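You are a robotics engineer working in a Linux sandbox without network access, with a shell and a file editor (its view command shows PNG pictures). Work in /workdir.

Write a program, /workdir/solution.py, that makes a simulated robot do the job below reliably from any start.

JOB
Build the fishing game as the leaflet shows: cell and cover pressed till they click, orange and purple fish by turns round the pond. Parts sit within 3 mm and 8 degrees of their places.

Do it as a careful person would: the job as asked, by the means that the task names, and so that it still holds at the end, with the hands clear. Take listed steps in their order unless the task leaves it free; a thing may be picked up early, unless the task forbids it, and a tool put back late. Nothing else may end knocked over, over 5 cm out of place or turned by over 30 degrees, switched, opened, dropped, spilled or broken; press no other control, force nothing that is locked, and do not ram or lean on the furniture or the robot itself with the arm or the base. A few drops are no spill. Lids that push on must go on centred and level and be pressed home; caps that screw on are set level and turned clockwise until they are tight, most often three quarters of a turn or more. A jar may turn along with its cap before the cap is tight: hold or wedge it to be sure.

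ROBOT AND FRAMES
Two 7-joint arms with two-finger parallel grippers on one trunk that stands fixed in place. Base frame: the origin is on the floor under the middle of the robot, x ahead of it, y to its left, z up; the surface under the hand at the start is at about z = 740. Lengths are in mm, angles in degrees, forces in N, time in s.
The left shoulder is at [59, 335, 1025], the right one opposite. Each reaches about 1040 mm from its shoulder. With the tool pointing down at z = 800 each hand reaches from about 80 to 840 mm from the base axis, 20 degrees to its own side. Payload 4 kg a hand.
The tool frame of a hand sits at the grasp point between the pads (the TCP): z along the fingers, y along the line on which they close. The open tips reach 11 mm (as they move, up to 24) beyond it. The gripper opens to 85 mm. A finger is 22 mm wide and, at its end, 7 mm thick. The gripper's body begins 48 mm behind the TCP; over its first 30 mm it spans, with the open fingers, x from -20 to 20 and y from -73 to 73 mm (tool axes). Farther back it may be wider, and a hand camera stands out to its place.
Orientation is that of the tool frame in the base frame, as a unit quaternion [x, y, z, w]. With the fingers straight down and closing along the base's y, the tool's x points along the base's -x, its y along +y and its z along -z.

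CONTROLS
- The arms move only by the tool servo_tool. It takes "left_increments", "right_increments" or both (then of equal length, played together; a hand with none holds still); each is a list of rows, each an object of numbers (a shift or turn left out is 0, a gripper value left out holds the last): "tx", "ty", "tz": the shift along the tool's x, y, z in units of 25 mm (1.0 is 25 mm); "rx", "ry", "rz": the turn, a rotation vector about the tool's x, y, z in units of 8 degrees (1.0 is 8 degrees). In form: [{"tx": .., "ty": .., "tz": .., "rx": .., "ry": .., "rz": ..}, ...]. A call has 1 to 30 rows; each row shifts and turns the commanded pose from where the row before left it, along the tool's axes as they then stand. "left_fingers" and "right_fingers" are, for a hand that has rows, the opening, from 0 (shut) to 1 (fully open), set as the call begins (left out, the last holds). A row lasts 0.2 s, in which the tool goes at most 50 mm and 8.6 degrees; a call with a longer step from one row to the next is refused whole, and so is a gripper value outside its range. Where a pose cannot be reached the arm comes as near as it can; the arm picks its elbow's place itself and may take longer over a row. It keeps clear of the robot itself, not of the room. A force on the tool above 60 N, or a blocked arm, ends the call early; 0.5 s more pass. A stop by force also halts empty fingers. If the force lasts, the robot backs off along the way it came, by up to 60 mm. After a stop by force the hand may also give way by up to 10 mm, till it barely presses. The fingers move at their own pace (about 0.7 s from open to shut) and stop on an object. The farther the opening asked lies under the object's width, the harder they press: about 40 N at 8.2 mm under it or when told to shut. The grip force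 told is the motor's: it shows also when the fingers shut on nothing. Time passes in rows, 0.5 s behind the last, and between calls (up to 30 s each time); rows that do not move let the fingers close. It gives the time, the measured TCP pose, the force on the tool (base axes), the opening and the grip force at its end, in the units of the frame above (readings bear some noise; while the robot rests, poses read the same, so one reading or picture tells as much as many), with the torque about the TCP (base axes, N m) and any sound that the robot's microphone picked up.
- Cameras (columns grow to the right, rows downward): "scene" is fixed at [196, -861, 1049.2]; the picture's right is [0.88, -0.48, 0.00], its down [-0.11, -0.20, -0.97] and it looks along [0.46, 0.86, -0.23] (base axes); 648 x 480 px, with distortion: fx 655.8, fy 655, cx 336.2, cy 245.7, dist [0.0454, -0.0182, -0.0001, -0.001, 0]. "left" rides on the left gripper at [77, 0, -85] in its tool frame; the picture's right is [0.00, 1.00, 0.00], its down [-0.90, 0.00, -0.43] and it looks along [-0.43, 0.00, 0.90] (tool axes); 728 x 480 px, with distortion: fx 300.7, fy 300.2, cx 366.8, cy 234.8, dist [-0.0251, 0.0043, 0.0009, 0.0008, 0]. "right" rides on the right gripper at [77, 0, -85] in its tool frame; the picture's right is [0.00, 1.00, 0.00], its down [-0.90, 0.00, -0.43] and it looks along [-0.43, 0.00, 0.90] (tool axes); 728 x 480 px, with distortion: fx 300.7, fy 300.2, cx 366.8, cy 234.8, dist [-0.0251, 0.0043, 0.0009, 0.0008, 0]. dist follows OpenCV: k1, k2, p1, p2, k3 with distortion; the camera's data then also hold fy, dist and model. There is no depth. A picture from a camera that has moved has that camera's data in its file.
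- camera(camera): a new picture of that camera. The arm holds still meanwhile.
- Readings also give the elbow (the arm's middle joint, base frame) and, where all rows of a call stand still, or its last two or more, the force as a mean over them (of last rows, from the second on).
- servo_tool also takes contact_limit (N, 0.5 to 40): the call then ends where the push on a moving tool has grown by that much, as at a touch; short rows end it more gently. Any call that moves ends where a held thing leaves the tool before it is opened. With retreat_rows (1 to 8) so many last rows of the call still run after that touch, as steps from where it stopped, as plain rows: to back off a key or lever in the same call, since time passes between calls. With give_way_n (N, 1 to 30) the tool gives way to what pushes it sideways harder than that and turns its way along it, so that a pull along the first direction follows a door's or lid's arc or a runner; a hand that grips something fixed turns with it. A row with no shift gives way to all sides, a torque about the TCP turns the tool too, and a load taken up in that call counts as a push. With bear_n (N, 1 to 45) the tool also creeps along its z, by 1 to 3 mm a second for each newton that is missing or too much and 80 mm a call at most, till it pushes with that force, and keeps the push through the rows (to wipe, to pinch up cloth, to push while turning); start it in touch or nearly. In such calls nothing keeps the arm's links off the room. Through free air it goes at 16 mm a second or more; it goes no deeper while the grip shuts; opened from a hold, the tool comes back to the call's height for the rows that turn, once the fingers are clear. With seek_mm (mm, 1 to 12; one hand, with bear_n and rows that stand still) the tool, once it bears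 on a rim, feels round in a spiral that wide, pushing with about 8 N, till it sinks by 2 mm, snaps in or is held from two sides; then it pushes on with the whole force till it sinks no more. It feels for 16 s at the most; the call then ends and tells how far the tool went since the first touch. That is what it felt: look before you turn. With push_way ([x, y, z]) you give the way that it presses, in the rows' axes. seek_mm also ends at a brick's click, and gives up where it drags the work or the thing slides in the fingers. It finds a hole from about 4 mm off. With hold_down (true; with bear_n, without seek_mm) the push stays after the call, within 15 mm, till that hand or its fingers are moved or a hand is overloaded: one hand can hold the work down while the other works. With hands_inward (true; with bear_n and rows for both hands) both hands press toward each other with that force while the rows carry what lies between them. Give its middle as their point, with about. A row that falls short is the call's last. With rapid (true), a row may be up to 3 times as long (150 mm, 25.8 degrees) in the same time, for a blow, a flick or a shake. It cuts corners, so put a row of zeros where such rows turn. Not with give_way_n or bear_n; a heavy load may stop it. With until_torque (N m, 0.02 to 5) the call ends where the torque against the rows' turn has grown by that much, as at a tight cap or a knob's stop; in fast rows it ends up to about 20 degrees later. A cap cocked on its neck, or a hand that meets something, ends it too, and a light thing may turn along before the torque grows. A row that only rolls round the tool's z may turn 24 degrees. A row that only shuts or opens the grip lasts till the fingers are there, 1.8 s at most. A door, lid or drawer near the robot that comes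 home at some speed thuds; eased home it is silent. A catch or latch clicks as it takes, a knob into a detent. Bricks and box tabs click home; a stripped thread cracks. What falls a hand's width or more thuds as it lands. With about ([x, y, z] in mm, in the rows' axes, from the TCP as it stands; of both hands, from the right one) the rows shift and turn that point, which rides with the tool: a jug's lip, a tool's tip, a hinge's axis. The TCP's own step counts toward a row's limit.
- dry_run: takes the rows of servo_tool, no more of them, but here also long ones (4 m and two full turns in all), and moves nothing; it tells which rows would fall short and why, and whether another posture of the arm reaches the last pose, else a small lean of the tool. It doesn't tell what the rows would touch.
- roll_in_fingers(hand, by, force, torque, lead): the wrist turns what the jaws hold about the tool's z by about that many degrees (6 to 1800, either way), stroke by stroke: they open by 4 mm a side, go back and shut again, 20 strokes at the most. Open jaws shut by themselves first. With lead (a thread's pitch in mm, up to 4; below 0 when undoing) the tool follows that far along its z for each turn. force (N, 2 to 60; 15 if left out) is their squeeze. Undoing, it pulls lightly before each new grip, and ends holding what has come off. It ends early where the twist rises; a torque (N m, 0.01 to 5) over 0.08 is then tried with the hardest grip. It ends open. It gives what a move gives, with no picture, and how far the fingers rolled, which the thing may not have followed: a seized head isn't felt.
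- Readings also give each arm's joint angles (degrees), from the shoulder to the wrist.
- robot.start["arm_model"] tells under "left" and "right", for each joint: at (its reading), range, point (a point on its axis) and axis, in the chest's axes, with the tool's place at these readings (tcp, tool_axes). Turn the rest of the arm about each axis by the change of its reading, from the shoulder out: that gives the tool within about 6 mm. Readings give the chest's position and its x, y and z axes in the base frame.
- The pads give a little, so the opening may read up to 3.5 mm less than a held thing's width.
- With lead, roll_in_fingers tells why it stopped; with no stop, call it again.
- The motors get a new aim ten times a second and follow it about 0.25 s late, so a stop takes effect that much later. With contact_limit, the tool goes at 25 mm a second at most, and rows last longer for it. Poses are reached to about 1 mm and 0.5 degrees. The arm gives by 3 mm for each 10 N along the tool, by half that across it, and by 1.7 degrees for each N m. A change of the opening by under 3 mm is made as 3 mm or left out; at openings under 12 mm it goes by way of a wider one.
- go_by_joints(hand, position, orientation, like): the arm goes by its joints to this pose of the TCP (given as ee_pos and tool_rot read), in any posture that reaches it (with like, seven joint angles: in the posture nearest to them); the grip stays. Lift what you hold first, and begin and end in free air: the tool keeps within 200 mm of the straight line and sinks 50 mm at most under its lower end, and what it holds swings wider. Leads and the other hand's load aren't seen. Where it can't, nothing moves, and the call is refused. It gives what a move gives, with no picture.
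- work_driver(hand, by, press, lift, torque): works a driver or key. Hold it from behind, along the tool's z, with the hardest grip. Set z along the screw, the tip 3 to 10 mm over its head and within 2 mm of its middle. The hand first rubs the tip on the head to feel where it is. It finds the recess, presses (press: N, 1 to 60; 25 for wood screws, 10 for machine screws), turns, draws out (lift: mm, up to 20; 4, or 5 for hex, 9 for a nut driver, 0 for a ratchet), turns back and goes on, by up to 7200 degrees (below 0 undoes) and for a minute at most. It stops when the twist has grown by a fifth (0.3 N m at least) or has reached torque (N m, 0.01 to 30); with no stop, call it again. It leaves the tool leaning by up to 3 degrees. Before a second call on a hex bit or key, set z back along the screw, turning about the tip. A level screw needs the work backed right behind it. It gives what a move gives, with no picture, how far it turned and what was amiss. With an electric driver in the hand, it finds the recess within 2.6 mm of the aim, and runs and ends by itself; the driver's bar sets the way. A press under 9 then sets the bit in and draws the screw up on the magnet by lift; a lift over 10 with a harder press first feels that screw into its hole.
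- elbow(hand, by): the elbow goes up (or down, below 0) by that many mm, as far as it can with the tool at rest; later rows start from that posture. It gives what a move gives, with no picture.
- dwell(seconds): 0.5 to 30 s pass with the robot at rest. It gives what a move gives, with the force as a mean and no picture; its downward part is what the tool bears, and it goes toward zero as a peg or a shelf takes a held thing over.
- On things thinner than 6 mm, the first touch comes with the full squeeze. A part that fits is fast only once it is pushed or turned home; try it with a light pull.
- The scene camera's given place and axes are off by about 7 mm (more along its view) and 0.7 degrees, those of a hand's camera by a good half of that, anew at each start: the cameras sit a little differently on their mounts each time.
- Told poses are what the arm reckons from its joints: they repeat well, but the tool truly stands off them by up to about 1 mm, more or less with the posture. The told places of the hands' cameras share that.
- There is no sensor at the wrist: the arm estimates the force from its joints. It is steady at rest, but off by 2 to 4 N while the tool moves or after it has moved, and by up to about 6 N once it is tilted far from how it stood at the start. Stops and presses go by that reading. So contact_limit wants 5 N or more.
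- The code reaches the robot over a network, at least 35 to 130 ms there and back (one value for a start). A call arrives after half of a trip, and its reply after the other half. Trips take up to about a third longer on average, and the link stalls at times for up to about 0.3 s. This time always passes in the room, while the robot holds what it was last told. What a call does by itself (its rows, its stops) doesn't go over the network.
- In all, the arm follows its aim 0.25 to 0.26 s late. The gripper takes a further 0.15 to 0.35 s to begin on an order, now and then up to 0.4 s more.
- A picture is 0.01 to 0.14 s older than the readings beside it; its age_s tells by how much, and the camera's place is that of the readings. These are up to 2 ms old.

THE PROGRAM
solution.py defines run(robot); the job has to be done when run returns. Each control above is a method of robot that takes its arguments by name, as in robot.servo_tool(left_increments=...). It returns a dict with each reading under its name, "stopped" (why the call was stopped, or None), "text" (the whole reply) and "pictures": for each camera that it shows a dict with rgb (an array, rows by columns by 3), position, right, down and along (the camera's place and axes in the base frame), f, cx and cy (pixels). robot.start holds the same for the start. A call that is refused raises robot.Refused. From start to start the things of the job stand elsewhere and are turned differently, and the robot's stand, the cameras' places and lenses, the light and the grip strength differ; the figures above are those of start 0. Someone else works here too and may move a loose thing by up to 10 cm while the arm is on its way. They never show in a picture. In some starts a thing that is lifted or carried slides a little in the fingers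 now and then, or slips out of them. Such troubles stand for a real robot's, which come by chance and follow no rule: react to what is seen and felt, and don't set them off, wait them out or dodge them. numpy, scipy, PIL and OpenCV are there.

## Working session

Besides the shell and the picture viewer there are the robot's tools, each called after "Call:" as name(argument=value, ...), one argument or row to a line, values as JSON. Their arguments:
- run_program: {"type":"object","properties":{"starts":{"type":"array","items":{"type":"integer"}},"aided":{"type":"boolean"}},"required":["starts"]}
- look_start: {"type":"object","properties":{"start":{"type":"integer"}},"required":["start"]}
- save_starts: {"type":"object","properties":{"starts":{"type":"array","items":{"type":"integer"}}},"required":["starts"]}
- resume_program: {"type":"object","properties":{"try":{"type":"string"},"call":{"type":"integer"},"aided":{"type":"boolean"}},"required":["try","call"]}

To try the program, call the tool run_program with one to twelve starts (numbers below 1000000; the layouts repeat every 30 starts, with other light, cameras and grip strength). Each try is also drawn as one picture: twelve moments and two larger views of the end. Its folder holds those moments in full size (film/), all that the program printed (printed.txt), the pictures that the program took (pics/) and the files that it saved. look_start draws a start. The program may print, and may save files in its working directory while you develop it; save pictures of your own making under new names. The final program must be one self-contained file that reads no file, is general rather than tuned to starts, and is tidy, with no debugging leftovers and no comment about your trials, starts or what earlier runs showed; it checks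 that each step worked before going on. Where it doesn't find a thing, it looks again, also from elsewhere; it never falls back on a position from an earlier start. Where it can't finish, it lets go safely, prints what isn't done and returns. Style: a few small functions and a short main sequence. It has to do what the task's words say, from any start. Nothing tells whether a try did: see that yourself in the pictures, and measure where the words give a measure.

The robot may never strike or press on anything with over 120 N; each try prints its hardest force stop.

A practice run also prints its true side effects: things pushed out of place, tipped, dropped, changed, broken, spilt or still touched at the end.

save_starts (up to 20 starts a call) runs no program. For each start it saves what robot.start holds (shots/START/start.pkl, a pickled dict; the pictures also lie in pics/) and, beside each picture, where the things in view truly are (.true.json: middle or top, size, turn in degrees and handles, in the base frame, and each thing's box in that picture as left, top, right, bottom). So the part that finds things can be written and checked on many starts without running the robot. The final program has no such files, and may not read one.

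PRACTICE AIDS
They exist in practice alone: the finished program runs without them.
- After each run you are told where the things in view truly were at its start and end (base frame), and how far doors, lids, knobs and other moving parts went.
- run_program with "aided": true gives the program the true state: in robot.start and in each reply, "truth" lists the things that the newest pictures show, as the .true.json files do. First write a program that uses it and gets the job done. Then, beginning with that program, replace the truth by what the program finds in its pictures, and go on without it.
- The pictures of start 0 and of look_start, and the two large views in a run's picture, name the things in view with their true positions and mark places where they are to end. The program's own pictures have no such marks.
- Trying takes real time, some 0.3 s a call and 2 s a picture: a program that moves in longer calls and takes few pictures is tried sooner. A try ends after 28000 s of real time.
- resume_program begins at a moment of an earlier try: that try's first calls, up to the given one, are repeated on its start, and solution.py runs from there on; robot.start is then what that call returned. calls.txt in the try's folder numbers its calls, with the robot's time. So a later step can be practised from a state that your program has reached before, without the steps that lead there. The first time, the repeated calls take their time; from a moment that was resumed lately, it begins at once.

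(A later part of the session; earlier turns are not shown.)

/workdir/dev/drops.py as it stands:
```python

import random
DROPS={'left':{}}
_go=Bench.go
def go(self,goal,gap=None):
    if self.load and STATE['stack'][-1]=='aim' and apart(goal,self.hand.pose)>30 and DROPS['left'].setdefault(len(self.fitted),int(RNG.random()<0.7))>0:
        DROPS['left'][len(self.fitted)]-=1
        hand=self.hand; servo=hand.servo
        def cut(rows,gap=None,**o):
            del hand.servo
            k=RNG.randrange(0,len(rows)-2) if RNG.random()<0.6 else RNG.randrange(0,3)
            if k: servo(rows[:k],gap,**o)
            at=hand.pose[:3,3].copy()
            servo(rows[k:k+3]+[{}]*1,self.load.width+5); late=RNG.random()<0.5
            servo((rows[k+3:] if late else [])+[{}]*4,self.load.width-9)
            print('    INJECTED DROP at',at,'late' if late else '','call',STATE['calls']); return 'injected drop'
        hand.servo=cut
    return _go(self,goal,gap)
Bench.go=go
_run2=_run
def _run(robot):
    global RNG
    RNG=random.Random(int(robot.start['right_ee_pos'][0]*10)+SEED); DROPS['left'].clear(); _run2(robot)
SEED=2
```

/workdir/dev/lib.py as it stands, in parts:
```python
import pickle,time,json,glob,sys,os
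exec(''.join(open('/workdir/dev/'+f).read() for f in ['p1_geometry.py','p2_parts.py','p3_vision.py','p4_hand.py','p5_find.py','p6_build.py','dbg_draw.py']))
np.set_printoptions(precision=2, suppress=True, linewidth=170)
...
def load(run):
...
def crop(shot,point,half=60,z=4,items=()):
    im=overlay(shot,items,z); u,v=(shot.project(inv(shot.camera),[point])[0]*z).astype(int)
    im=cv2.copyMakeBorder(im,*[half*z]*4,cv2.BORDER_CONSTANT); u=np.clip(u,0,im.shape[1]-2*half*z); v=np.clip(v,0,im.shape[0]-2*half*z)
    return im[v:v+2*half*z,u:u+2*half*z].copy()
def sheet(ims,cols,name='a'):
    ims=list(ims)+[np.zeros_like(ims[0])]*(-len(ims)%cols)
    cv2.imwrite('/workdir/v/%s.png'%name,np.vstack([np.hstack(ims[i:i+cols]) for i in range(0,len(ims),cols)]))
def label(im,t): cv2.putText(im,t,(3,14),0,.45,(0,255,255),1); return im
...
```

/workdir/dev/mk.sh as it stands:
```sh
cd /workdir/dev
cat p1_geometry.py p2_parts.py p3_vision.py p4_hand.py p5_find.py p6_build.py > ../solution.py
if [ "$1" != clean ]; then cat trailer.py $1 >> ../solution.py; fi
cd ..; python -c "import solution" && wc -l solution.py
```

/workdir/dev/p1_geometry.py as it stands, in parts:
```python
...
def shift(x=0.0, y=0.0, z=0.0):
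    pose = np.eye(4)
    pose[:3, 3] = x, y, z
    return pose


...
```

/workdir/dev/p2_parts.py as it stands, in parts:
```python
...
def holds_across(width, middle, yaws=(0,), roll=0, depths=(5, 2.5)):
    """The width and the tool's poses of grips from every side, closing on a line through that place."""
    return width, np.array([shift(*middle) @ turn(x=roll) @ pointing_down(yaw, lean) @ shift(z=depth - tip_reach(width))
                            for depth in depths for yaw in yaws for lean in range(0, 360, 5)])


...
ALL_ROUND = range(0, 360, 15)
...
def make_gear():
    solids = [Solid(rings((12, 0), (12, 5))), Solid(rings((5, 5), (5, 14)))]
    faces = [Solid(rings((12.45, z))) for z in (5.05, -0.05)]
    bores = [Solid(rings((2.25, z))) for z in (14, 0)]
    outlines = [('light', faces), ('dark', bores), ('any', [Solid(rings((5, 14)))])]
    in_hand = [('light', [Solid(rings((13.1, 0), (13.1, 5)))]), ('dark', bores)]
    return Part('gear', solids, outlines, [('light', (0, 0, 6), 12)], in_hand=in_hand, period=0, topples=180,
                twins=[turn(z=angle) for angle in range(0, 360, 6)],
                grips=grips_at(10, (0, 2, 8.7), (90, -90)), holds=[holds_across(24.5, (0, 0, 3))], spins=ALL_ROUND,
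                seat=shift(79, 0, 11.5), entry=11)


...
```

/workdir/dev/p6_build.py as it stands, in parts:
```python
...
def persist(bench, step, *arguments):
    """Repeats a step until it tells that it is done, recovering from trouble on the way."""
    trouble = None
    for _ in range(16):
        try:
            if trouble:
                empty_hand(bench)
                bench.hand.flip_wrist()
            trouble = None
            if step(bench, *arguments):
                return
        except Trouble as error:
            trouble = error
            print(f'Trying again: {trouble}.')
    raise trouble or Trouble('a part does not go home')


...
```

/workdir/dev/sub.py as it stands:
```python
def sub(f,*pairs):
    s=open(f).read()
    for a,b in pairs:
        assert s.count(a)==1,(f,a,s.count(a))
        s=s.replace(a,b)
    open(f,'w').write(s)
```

```bash
cd /workdir/dev; rm -rf ../runs/*/pics; sed -i 's/^SEED=2/SEED=3/' drops.py; sh mk.sh drops.py
```

```text
1261 solution.py
```

Call:
run_program(
  starts=[1,3,4,10,14],
  aided=true,
)

```text
start 1: the program ran to its end; ended at 1058 s after 548 calls; force stops 0; side effects: none; picture: runs/020_start1/film.png
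truly, at the start (base frame, mm): game tub middle [589.0, -126.0, 755.0], turned -91.0 degrees; game motor middle [542.0, -259.0, 748.0], turned -5.0 degrees; drive gear middle [526.0, -356.0, 747.0], turned -91.0 degrees; pond disc middle [559.0, 140.0, 754.0], turned -72.0 degrees; orange fish middle [730.0, 140.0, 759.0], turned -140.0 degrees; purple fish middle [730.0, 8.0, 759.0], turned -115.0 degrees; orange fish middle [730.0, 96.0, 759.0], turned -90.0 degrees; purple fish middle [730.0, -36.0, 759.0], turned -65.0 degrees; orange fish middle [730.0, 52.0, 759.0], turned -40.0 degrees; purple fish middle [730.0, -80.0, 759.0], turned -15.0 degrees; red cell middle [574.0, -420.0, 747.0], turned -107.0 degrees; motor cover middle [680.0, -301.0, 750.0], turned -107.0 degrees; black lever middle [575.0, 289.0, 763.0], turned -90.0 degrees; white plunger middle [575.0, 340.0, 757.0], turned 90.0 degrees; labelled cover middle [675.0, 315.0, 754.0], turned -90.0 degrees; open housing middle [615.0, 480.0, 754.0], turned -90.0 degrees
truly, at the end (base frame, mm): game tub middle [590.0, -125.0, 755.0], turned -91.0 degrees; game motor middle [575.0, -190.0, 754.0], turned 0.0 degrees; drive gear middle [588.0, -175.0, 759.0], turned -104.0 degrees; pond disc middle [591.0, -95.0, 766.0], turned -91.0 degrees; orange fish middle [553.0, -72.0, 761.0], turned -123.0 degrees; purple fish middle [553.0, -116.0, 761.0], turned -57.0 degrees; orange fish middle [591.0, -140.0, 761.0], turned 0.0 degrees; purple fish middle [629.0, -118.0, 761.0], turned 58.0 degrees; orange fish middle [628.0, -74.0, 761.0], turned 118.0 degrees; purple fish middle [591.0, -51.0, 761.0], turned -180.0 degrees; motor cover middle [588.0, -196.0, 760.0], turned -91.0 degrees; fishing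 game leaflet middle [900.0, -194.0, 873.0], turned -87.0 degrees; white plunger middle [575.0, 340.0, 757.0], turned 90.0 degrees; black lever middle [575.0, 289.0, 763.0], turned -90.0 degrees; open housing middle [615.0, 480.0, 754.0], turned -90.0 degrees; labelled cover middle [675.0, 315.0, 754.0], turned -90.0 degrees
Trying again: stopped in row 8 (right hand): the held thing left the tool; the commanded pose is now the measured one.
EVAL ok mot 0.6/1/0 gea 1.5/0/0 cel 1.0/-1/0 dis 0.5/0/0 cov 0.9/0/0 ora 0.4/-2/0 pur 1.0/4/0 ora 1.6/1/0 pur 0.8/-1/0 ora 1.1/-1/0 pur 0.3/1/0

start 3: the program ran to its end; ended at 845 s after 451 calls; force stops 0; side effects: none; picture: runs/020_start3/film.png
truly, at the start (base frame, mm): game tub middle [570.0, -117.0, 755.0], turned -72.0 degrees; game motor middle [572.0, -268.0, 748.0], turned -1.0 degrees; drive gear middle [447.0, -279.0, 747.0], turned -93.0 degrees; pond disc middle [531.0, 107.0, 754.0], turned -93.0 degrees; orange fish middle [730.0, 140.0, 759.0], turned -140.0 degrees; purple fish middle [730.0, 8.0, 759.0], turned -115.0 degrees; orange fish middle [730.0, 96.0, 759.0], turned -90.0 degrees; purple fish middle [730.0, -36.0, 759.0], turned -65.0 degrees; orange fish middle [730.0, 52.0, 759.0], turned -40.0 degrees; purple fish middle [730.0, -80.0, 759.0], turned -15.0 degrees; red cell middle [611.0, -410.0, 747.0], turned -76.0 degrees; motor cover middle [658.0, -299.0, 750.0], turned -96.0 degrees; black lever middle [575.0, 289.0, 763.0], turned -90.0 degrees; white plunger middle [575.0, 340.0, 757.0], turned 90.0 degrees; labelled cover middle [675.0, 315.0, 754.0], turned -90.0 degrees; open housing middle [615.0, 480.0, 754.0], turned -90.0 degrees
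truly, at the end (base frame, mm): game tub middle [570.0, -117.0, 755.0], turned -71.0 degrees; game motor middle [578.0, -183.0, 754.0], turned 19.0 degrees; drive gear middle [586.0, -164.0, 759.0], turned -100.0 degrees; pond disc middle [561.0, -89.0, 766.0], turned -71.0 degrees; orange fish middle [518.0, -80.0, 761.0], turned -103.0 degrees; purple fish middle [546.0, -47.0, 761.0], turned -163.0 degrees; orange fish middle [575.0, -131.0, 761.0], turned 20.0 degrees; purple fish middle [531.0, -122.0, 761.0], turned -42.0 degrees; orange fish middle [589.0, -56.0, 761.0], turned 138.0 degrees; purple fish middle [604.0, -98.0, 761.0], turned 82.0 degrees; motor cover middle [593.0, -184.0, 760.0], turned -71.0 degrees; fishing game leaflet middle [899.0, -183.0, 873.0], turned -92.0 degrees; white plunger middle [575.0, 340.0, 757.0], turned 90.0 degrees; black lever middle [575.0, 289.0, 763.0], turned -90.0 degrees; open housing middle [615.0, 480.0, 754.0], turned -90.0 degrees
Trying again: the fingers did not get down to the cell.
Trying again: the fingers did not get down to the cell.
EVAL ok mot 0.4/0/0 gea 0.7/0/0 cel 0.4/0/0 dis 0.8/0/0 cov 0.2/0/0 ora 1.0/-2/0 pur 0.1/-2/0 ora 0.9/1/0 pur 0.4/-1/0 ora 0.6/-1/0 pur 1.1/3/0

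start 4: the program ran to its end; ended at 717 s after 344 calls; force stops 0; side effects: none; picture: runs/020_start4/film.png
truly, at the start (base frame, mm): game tub middle [588.0, -124.0, 755.0], turned -92.0 degrees; game motor middle [459.0, -237.0, 748.0], turned 8.0 degrees; drive gear middle [564.0, -303.0, 747.0], turned -87.0 degrees; pond disc middle [487.0, 91.0, 754.0], turned -91.0 degrees; orange fish middle [730.0, 140.0, 759.0], turned -140.0 degrees; purple fish middle [730.0, 8.0, 759.0], turned -115.0 degrees; orange fish middle [730.0, 96.0, 759.0], turned -90.0 degrees; purple fish middle [730.0, -36.0, 759.0], turned -65.0 degrees; orange fish middle [730.0, 52.0, 759.0], turned -40.0 degrees; purple fish middle [730.0, -80.0, 759.0], turned -15.0 degrees; red cell middle [502.0, -345.0, 747.0], turned -58.0 degrees; motor cover middle [681.0, -323.0, 750.0], turned -85.0 degrees; black lever middle [575.0, 289.0, 763.0], turned -90.0 degrees; white plunger middle [575.0, 340.0, 757.0], turned 90.0 degrees; labelled cover middle [675.0, 315.0, 754.0], turned -90.0 degrees
truly, at the end (base frame, mm): game tub middle [594.0, -112.0, 755.0], turned -111.0 degrees; game motor middle [559.0, -168.0, 754.0], turned -20.0 degrees; drive gear middle [593.0, -170.0, 751.0], turned -8.0 degrees; pond disc middle [487.0, 91.0, 754.0], turned -91.0 degrees; orange fish middle [730.0, 140.0, 759.0], turned -140.0 degrees; purple fish middle [730.0, 8.0, 759.0], turned -115.0 degrees; orange fish middle [730.0, 96.0, 759.0], turned -90.0 degrees; purple fish middle [730.0, -36.0, 759.0], turned -65.0 degrees; orange fish middle [730.0, 52.0, 759.0], turned -40.0 degrees; purple fish middle [730.0, -80.0, 759.0], turned -15.0 degrees; red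 cell middle [502.0, -345.0, 747.0], turned -58.0 degrees; motor cover middle [681.0, -323.0, 750.0], turned -85.0 degrees; fishing game leaflet middle [899.0, -197.0, 873.0], turned -87.0 degrees; white plunger middle [575.0, 340.0, 757.0], turned 90.0 degrees; black lever middle [575.0, 289.0, 763.0], turned -90.0 degrees; open housing middle [615.0, 480.0, 754.0], turned -90.0 degrees
Trying again: the fingers did not get down to the gear.
Trying again: the fingers did not get down to the gear.
Trying again: the fingers did not get down to the gear.
Trying again: the fingers did not get down to the gear.
Trying again: the fingers did not get down to the gear.
Trying again: the fingers did not get down to the gear.
Trying again: the fingers did not get down to the gear.
Trying again: the fingers did not get down to the gear.
Trying again: the fingers did not get down to the gear.
Trying again: the fingers did not get down to the gear.
Trying again: the fingers did not close on the gear.
Trying again: the gear is nowhere to be seen.
Trying again: the fingers did not get down to the gear.
Trying again: the tub has moved.
Stopped: the tub has moved. Not fitted: gear, cell, disc, cover, orange fish, orange fish, orange fish, purple fish, purple fish, purple fish.
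EVAL FAIL mot 1.4/1/0 BAD gea 22.1/0/128 BAD cel 163.7/53/0 BAD dis 211.3/20/0 BAD cov 183.7/26/0 BAD ora 232.0/121/0 BAD pur 120.8/86/0 BAD ora 191.5

start 10: the program ran to its end; ended at 1144 s after 586 calls; force stops 0; side effects: none; picture: runs/020_start10/film.png
truly, at the start (base frame, mm): game tub middle [598.0, -141.0, 755.0], turned -83.0 degrees; game motor middle [465.0, -251.0, 748.0], turned 10.0 degrees; drive gear middle [516.0, -330.0, 747.0], turned -65.0 degrees; pond disc middle [522.0, 68.0, 754.0], turned -66.0 degrees; orange fish middle [730.0, 140.0, 759.0], turned -140.0 degrees; purple fish middle [730.0, 8.0, 759.0], turned -115.0 degrees; orange fish middle [730.0, 96.0, 759.0], turned -90.0 degrees; purple fish middle [730.0, -36.0, 759.0], turned -65.0 degrees; orange fish middle [730.0, 52.0, 759.0], turned -40.0 degrees; purple fish middle [730.0, -80.0, 759.0], turned -15.0 degrees; red cell middle [570.0, -436.0, 747.0], turned -105.0 degrees; motor cover middle [672.0, -329.0, 750.0], turned -75.0 degrees; black lever middle [575.0, 289.0, 763.0], turned -90.0 degrees; white plunger middle [575.0, 340.0, 757.0], turned 90.0 degrees; labelled cover middle [675.0, 315.0, 754.0], turned -90.0 degrees
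truly, at the end (base frame, mm): game tub middle [599.0, -141.0, 755.0], turned -83.0 degrees; game motor middle [594.0, -208.0, 754.0], turned 8.0 degrees; drive gear middle [605.0, -190.0, 759.0], turned -62.0 degrees; pond disc middle [595.0, -112.0, 766.0], turned -82.0 degrees; orange fish middle [602.0, -155.0, 761.0], turned 9.0 degrees; purple fish middle [561.0, -139.0, 761.0], turned -52.0 degrees; orange fish middle [555.0, -95.0, 761.0], turned -112.0 degrees; purple fish middle [589.0, -69.0, 761.0], turned -172.0 degrees; orange fish middle [630.0, -85.0, 761.0], turned 129.0 degrees; purple fish middle [637.0, -129.0, 761.0], turned 69.0 degrees; motor cover middle [608.0, -212.0, 760.0], turned -83.0 degrees; fishing game leaflet middle [882.0, -233.0, 873.0], turned -90.0 degrees; white plunger middle [575.0, 340.0, 757.0], turned 90.0 degrees; black lever middle [575.0, 289.0, 763.0], turned -90.0 degrees; open housing middle [615.0, 480.0, 754.0], turned -90.0 degrees; labelled cover middle [675.0, 315.0, 754.0], turned -90.0 degrees
EVAL ok mot 1.4/1/0 gea 0.4/0/0 cel 0.9/0/0 dis 0.8/1/0 cov 1.0/0/0 ora 1.3/2/0 pur 1.5/1/0 ora 1.0/1/0 pur 1.7/1/0 ora 0.5/2/0 pur 1.3/2/0

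start 14: the program ran to its end; ended at 1641 s after 820 calls; force stops 0; side effects: none; picture: runs/020_start14/film.png
truly, at the start (base frame, mm): game tub middle [592.0, -116.0, 755.0], turned -95.0 degrees; game motor middle [514.0, -273.0, 748.0], turned 26.0 degrees; drive gear middle [444.0, -318.0, 747.0], turned -71.0 degrees; pond disc middle [589.0, 88.0, 754.0], turned -75.0 degrees; orange fish middle [730.0, 140.0, 759.0], turned -140.0 degrees; purple fish middle [730.0, 8.0, 759.0], turned -115.0 degrees; orange fish middle [730.0, 96.0, 759.0], turned -90.0 degrees; purple fish middle [730.0, -36.0, 759.0], turned -65.0 degrees; orange fish middle [730.0, 52.0, 759.0], turned -40.0 degrees; purple fish middle [730.0, -80.0, 759.0], turned -15.0 degrees; red cell middle [675.0, -413.0, 747.0], turned -107.0 degrees; motor cover middle [735.0, -333.0, 750.0], turned -80.0 degrees; black lever middle [575.0, 289.0, 763.0], turned -90.0 degrees; white plunger middle [575.0, 340.0, 757.0], turned 90.0 degrees; labelled cover middle [675.0, 315.0, 754.0], turned -90.0 degrees
truly, at the end (base frame, mm): game tub middle [592.0, -115.0, 755.0], turned -94.0 degrees; game motor middle [573.0, -179.0, 754.0], turned -4.0 degrees; drive gear middle [588.0, -164.0, 759.0], turned -72.0 degrees; pond disc middle [594.0, -86.0, 766.0], turned -94.0 degrees; orange fish middle [634.0, -66.0, 761.0], turned 114.0 degrees; purple fish middle [598.0, -41.0, 761.0], turned 175.0 degrees; orange fish middle [559.0, -61.0, 761.0], turned -122.0 degrees; purple fish middle [631.0, -111.0, 761.0], turned 54.0 degrees; orange fish middle [592.0, -130.0, 761.0], turned -5.0 degrees; purple fish middle [554.0, -105.0, 761.0], turned -63.0 degrees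; red cell middle [588.0, -202.0, 754.0], turned -95.0 degrees; motor cover middle [587.0, -186.0, 760.0], turned -94.0 degrees; fishing game leaflet middle [894.0, -42.0, 873.0], turned -86.0 degrees; white plunger middle [575.0, 340.0, 757.0], turned 90.0 degrees; black lever middle [575.0, 289.0, 763.0], turned -90.0 degrees; open housing middle [615.0, 480.0, 754.0], turned -90.0 degrees
Trying again: the fingers did not get down to the purple fish.
Trying again: the fingers did not get down to the purple fish.
Trying again: the fingers did not get down to the purple fish.
Trying again: the fingers did not get down to the purple fish.
Trying again: the fingers did not get down to the purple fish.
Trying again: the fingers did not get down to the purple fish.
Trying again: the fingers did not get down to the purple fish.
Trying again: the fingers did not get down to the purple fish.
Trying again: there is no way to take the purple fish.
Trying again: the fingers did not get down to the purple fish.
Trying again: the fingers did not get down to the purple fish.
EVAL ok mot 0.7/0/0 gea 0.6/0/0 cel 0.1/-1/0 dis 0.9/0/0 cov 0.6/0/0 ora 0.4/-2/0 pur 0.9/-1/0 ora 1.5/2/0 pur 1.4/-2/0 ora 1.4/-1/0 pur 0.8/1/0
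```

```bash
cd /workdir/runs/020_start4; grep -n "== gear" log.txt; sed -n '/== gear/,$p' log.txt | grep "measure\|plan\|INJ\|pick #" | cut -c1-140 | head -24; cd ../../dev; cat > t30.py <<'E'
from lib import *
L=load(sys.argv[1]); ims=[]
for i in map(int,sys.argv[3:]):
    e=L[i]; t=[t for t in e[2] if t['name']==sys.argv[2]]
    t=max(t,key=lambda t:t['tilt'])
    ims.append(label(crop(e[1],t['centre'],80,2),f"{i} tilt {t['tilt']}"))
sheet(ims,4)
E
```

```text
26:== gear t=134.9 call 63
    measure #23 gear q=0.69 [ 564.52 -302.6   740.55  -11.49] truth-est [-0.52 -0.4   0.15] yaw -76 tilt 0/0 
    plan cost 1 goal [ 586.35 -173.16  752.74  -91.94] tilt 0 width 10 leans 0 0
    pick #24 gear 0.58 moved [ 0.07  0.02  0.02  0.01 -0.    0.  ] truth-est [-0.55 -0.34  0.12] yaw -10 tilt 0/0
    INJECTED DROP at [ 579.9 -225.3  821.9]  call 79
    measure #26 gear q=0.48 [ 610.46 -178.05  757.47  115.61] truth-est [-0.23 -0.11 -1.21] yaw -108 tilt 180/173 RUMMAGED
    plan cost 593 goal [378.84 -93.69 753.9  126.27] tilt 130 width 24 leans 9 45
    pick #28 gear 0.70 moved [ 0.04 -0.75  0.08  0.01 -0.24 -1.87] truth-est [-0.96 -0.27 -1.23] yaw -97 tilt 180/173
    measure #30 gear q=0.53 [ 609.19 -176.25  758.23    1.38] truth-est [ 0.14  0.14 -1.97] yaw 7 tilt 180/174 RUMMAGED
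    plan cost 575 goal [378.84 -93.69 753.9  126.27] tilt 130 width 24 leans 8 45
    pick #32 gear 0.58 moved [ 0.32 -0.09 -0.02 -0.    0.07 -0.62] truth-est [ 0.31 -0.15 -1.98] yaw 84 tilt 180/174
    measure #34 gear q=0.49 [ 609.39 -176.28  757.75  117.01] truth-est [-0.31  0.02 -1.52] yaw -109 tilt 180/171 RUMMAGED
    plan cost 589 goal [ 387.13 -104.33  753.9   125.87] tilt 130 width 24 leans 19 35
    pick #36 gear 0.64 moved [ 0.18 -0.52  0.06  0.12 -0.39 -2.67] truth-est [-0.83 -0.16 -1.55] yaw -118 tilt 180/171
    measure #38 gear q=0.52 [ 609.26 -176.25  758.06  118.99] truth-est [-0.18 -0.1  -1.84] yaw -111 tilt 180/171 RUMMAGED
    plan cost 609 goal [378.82 -91.7  753.9  126.5 ] tilt 130 width 24 leans 28 25
    pick #40 gear 0.52 moved [ 0.39 -0.74 -0.12 -0.09  0.36 -2.36] truth-est [ 0.67 -0.03 -1.84] yaw 61 tilt 180/171
    measure #42 gear q=0.47 [ 609.02 -176.46  758.16  118.64] truth-est [ 0.02 -0.94 -1.94] yaw -111 tilt 180/171 RUMMAGED
    plan cost 627 goal [ 385.11 -108.35  753.9   125.57] tilt 130 width 24 leans 15 35
    pick #44 gear 0.75 moved [-0.41  0.11  0.01  0.25 -0.75  4.71] truth-est [-0.35 -0.62 -1.97] yaw 62 tilt 180/171
    measure #46 gear q=0.49 [ 609.42 -176.74  758.05  117.92] truth-est [-0.26 -0.64 -1.82] yaw -110 tilt 180/172 RUMMAGED
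    plan cost 650 goal [ 387.15 -102.32  753.9   126.1 ] tilt 130 width 24 leans 16 40
    pick #48 gear 0.50 moved [ 0.14  0.33  0.03 -0.35 -0.55  4.37] truth-est [-0.63 -0.67 -1.84] yaw 111 tilt 180/172
    measure #50 gear q=0.51 [ 607.22 -175.96  758.05  120.24] truth-est [-0.07 -0.42 -1.82] yaw -113 tilt 180/172 RUMMAGED
    plan cost 646 goal [ 385.13 -106.33  753.9   125.81] tilt 130 width 24 leans 13 35
```

```bash
cd /workdir/dev; python t30.py 020_start4 "drive gear" 25 26 28 32 40 48 56 60
```

```text
(no output)
```

View /workdir/v/a.png

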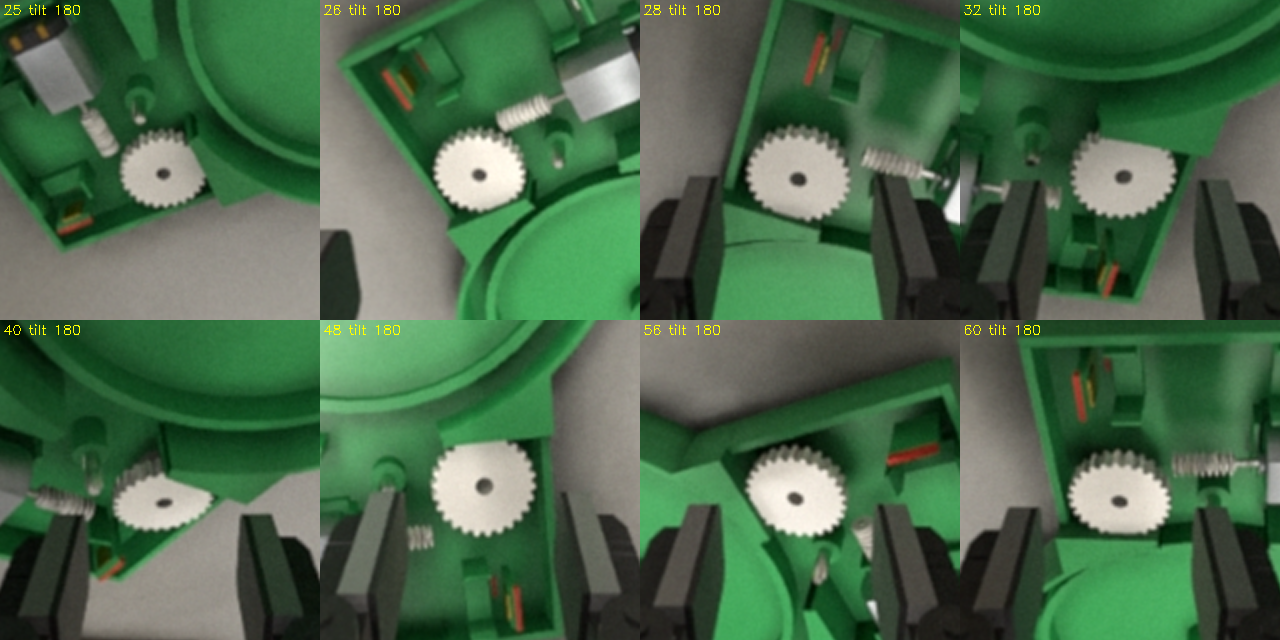

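```bash
cd /workdir/dev; python - <<'E'
from sub import sub
sub('p2_parts.py',("holds=[holds_across(24.5, (0, 0, 3))], spins=ALL_ROUND,","holds=[holds_across(24.5, (0, 0, 2.5), depths=(2.5, 0))],\n                spins=ALL_ROUND,"),
("spins=ALL_ROUND,\n                seat=shift(79","spins=ALL_ROUND, seat=shift(79"))
E
cd /workdir/runs/020_start14; n=$(grep -n "did not get down" log.txt | head -1 | cut -d: -f1); sed -n "$((n-9)),$((n+85))p" log.txt | grep "measure\|plan\|INJ\|pick\|Trying" | cut -c1-140 | sed 's/purple fish//; s/truth-est//; s/Trying again: the fingers//' | head -50
```

```text
    measure #168  q=0.68 [ 775.76   34.68  752.67 -126.61]  [-0.33 -0.89 -0.74] yaw 1 tilt 90/90 RUMMAGED
    plan cost 420 goal [ 412.07 -415.04  753.06  119.77] tilt 90 width 24 leans 18 10
    pick #170  0.90 moved [ 0.2  -0.04 -0.03 -0.18 -0.68  0.  ]  [-0.32 -0.93 -0.73] yaw -0 tilt 90/90
 did not get down to the .
    measure #172  q=0.82 [ 775.71   34.58  752.72 -124.05]  [-0.31 -0.76 -0.64] yaw -2 tilt 90/90 
    plan cost 462 goal [ 408.03 -413.03  753.01 -105.09] tilt 90 width 24 leans 30 30
    pick #174  0.81 moved [ 0.69 -0.14 -0.49 -0.37 -1.6  -0.01]  [-0.36 -1.34 -0.62] yaw -4 tilt 90/90
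 did not get down to the .
    measure #176  q=0.79 [ 775.77   34.73  752.56 -124.15]  [-0.37 -0.91 -0.48] yaw -2 tilt 90/90 
    plan cost 612 goal [ 404.   -411.02  753.01 -104.94] tilt 90 width 24 leans 30 30
    pick #178  0.78 moved [-0.11  0.04 -0.5   0.12  0.42  0.  ]  [-0.67 -1.31 -0.47] yaw -1 tilt 90/90
 did not get down to the .
    measure #180  q=0.82 [ 775.6    34.79  752.78 -123.97]  [-0.2  -0.97 -0.7 ] yaw -2 tilt 90/90 
    plan cost 650 goal [ 408.11 -415.06  753.01   74.6 ] tilt 90 width 24 leans 28 5
    pick #182  0.96 moved [ 0.2  -0.01  0.07 -0.15 -0.66 -0.  ]  [-0.14 -0.93 -0.67] yaw -3 tilt 90/90
 did not get down to the .
    measure #184  q=0.80 [ 775.97   34.32  752.63 -125.28]  [-0.55 -0.52 -0.62] yaw -1 tilt 90/90 
    plan cost 761 goal [ 432.46 -431.16  753.01 -106.74] tilt 90 width 24 leans 30 30
    pick #186  0.81 moved [-0.35  0.09 -0.01  0.29  1.39  0.  ]  [-0.56 -0.53 -0.6 ] yaw 1 tilt 90/90
 did not get down to the .
    measure #188  q=0.80 [ 776.13   34.47  752.35 -125.22]  [-0.74 -0.64 -0.34] yaw -1 tilt 90/90 
    plan cost 780 goal [ 403.75 -404.96  753.01   76.  ] tilt 90 width 24 leans 26 5
    pick #190  0.94 moved [ 0.02  0.01  0.12 -0.06 -0.33 -0.  ]  [-0.72 -0.5  -0.33] yaw -1 tilt 90/90
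 did not get down to the .
    measure #192  q=0.83 [ 776.14   34.49  752.3  -124.81]  [-0.69 -0.71 -0.25] yaw -1 tilt 90/90 
    plan cost 911 goal [ 405.81 -406.98  753.01 -104.23] tilt 90 width 24 leans 30 30
    pick #194  0.86 moved [-0.27  0.07 -0.41  0.4   1.82  0.01]  [-0.78 -1.16 -0.24] yaw 1 tilt 90/90
 did not get down to the .
    measure #196  q=0.77 [ 776.24   34.52  752.17 -124.76]  [-0.79 -0.73 -0.13] yaw -1 tilt 90/90 
    plan cost 968 goal [ 403.75 -404.96  753.01   76.  ] tilt 90 width 24 leans 27 5
    pick #198  0.93 moved [ 0.12 -0.02  0.16 -0.17 -0.83 -0.  ]  [-0.78 -0.55 -0.12] yaw -2 tilt 90/90
 did not get down to the .
    measure #200  q=0.80 [ 776.16   34.66  752.04 -124.78]  [-0.72 -0.87  0.  ] yaw -1 tilt 90/90 
    plan cost 1061 goal [ 408.03 -413.03  753.01 -105.09] tilt 90 width 24 leans 30 30
Trying again: there is no way to take the .
    measure #203  q=0.80 [ 776.17   34.34  752.3  -124.13]  [-0.74 -0.54 -0.22] yaw -2 tilt 90/90 
    plan cost 420 goal [ 407.95 -411.01  753.06  120.22] tilt 90 width 24 leans 16 10
    pick #205  0.86 moved [ 0.22 -0.04 -0.32 -0.12 -0.53 -0.  ]  [-0.87 -0.85 -0.21] yaw -2 tilt 90/90
 did not get down to the .
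    measure #207  q=0.80 [ 776.16   34.51  752.51 -124.08]  [-0.73 -0.71 -0.43] yaw -2 tilt 90/90 
    plan cost 571 goal [ 403.91 -409.    753.06  120.37] tilt 90 width 24 leans 16 10
    pick #209  0.90 moved [ 0.15 -0.03  0.11 -0.19 -0.86 -0.  ]  [-0.72 -0.58 -0.42] yaw -3 tilt 90/90
 did not get down to the .
    measure #211  q=0.80 [ 776.13   34.59  752.32 -125.43]  [-0.74 -0.76 -0.33] yaw -1 tilt 90/90 
    plan cost 601 goal [ 406.06 -413.04  753.06 -105.17] tilt 90 width 24 leans 34 30
    pick #213  0.85 moved [-0.74  0.17 -0.15  0.52  2.29 -0.  ]  [-0.97 -0.8  -0.33] yaw 2 tilt 90/90
    picked: tool yaw 52 lean 34 gap 23.5
    measure #216  q=0.77 [ 406.4  -413.63  752.46 -104.94]  [ 0.37 -0.37 -0.44] yaw 2 tilt 90/90 
    plan cost 235 goal [ 402.   -428.    741.21  165.  ] tilt 0 width 24 leans 45 45
    pick #217  0.79 moved [-0.01 -0.01 -0.26 -0.24 -0.49 -0.  ]  [ 0.17 -0.59 -0.45] yaw 1 tilt 90/90
```

```bash
cd /workdir/dev; python - <<'E'
from sub import sub
sub('p6_build.py',("for _ in range(16):","for _ in range(20):"))
E
ls ../runs/020_start14 ../runs/020_start14/film | head -30; rm -rf ../runs/*/pics; sh mk.sh; awk 'length>120' p*.py
```

```text
../runs/020_start14:
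calls.txt
film
film.png
log.pkl
log.txt
pics
printed.txt
solution.py

../runs/020_start14/film:
00_0s.png
01_53s.png
02_130s.png
03_184s.png
04_260s.png
05_402s.png
06_558s.png
07_850s.png
08_1000s.png
09_1169s.png
10_1443s.png
11_1641s.png
1237 solution.py
```

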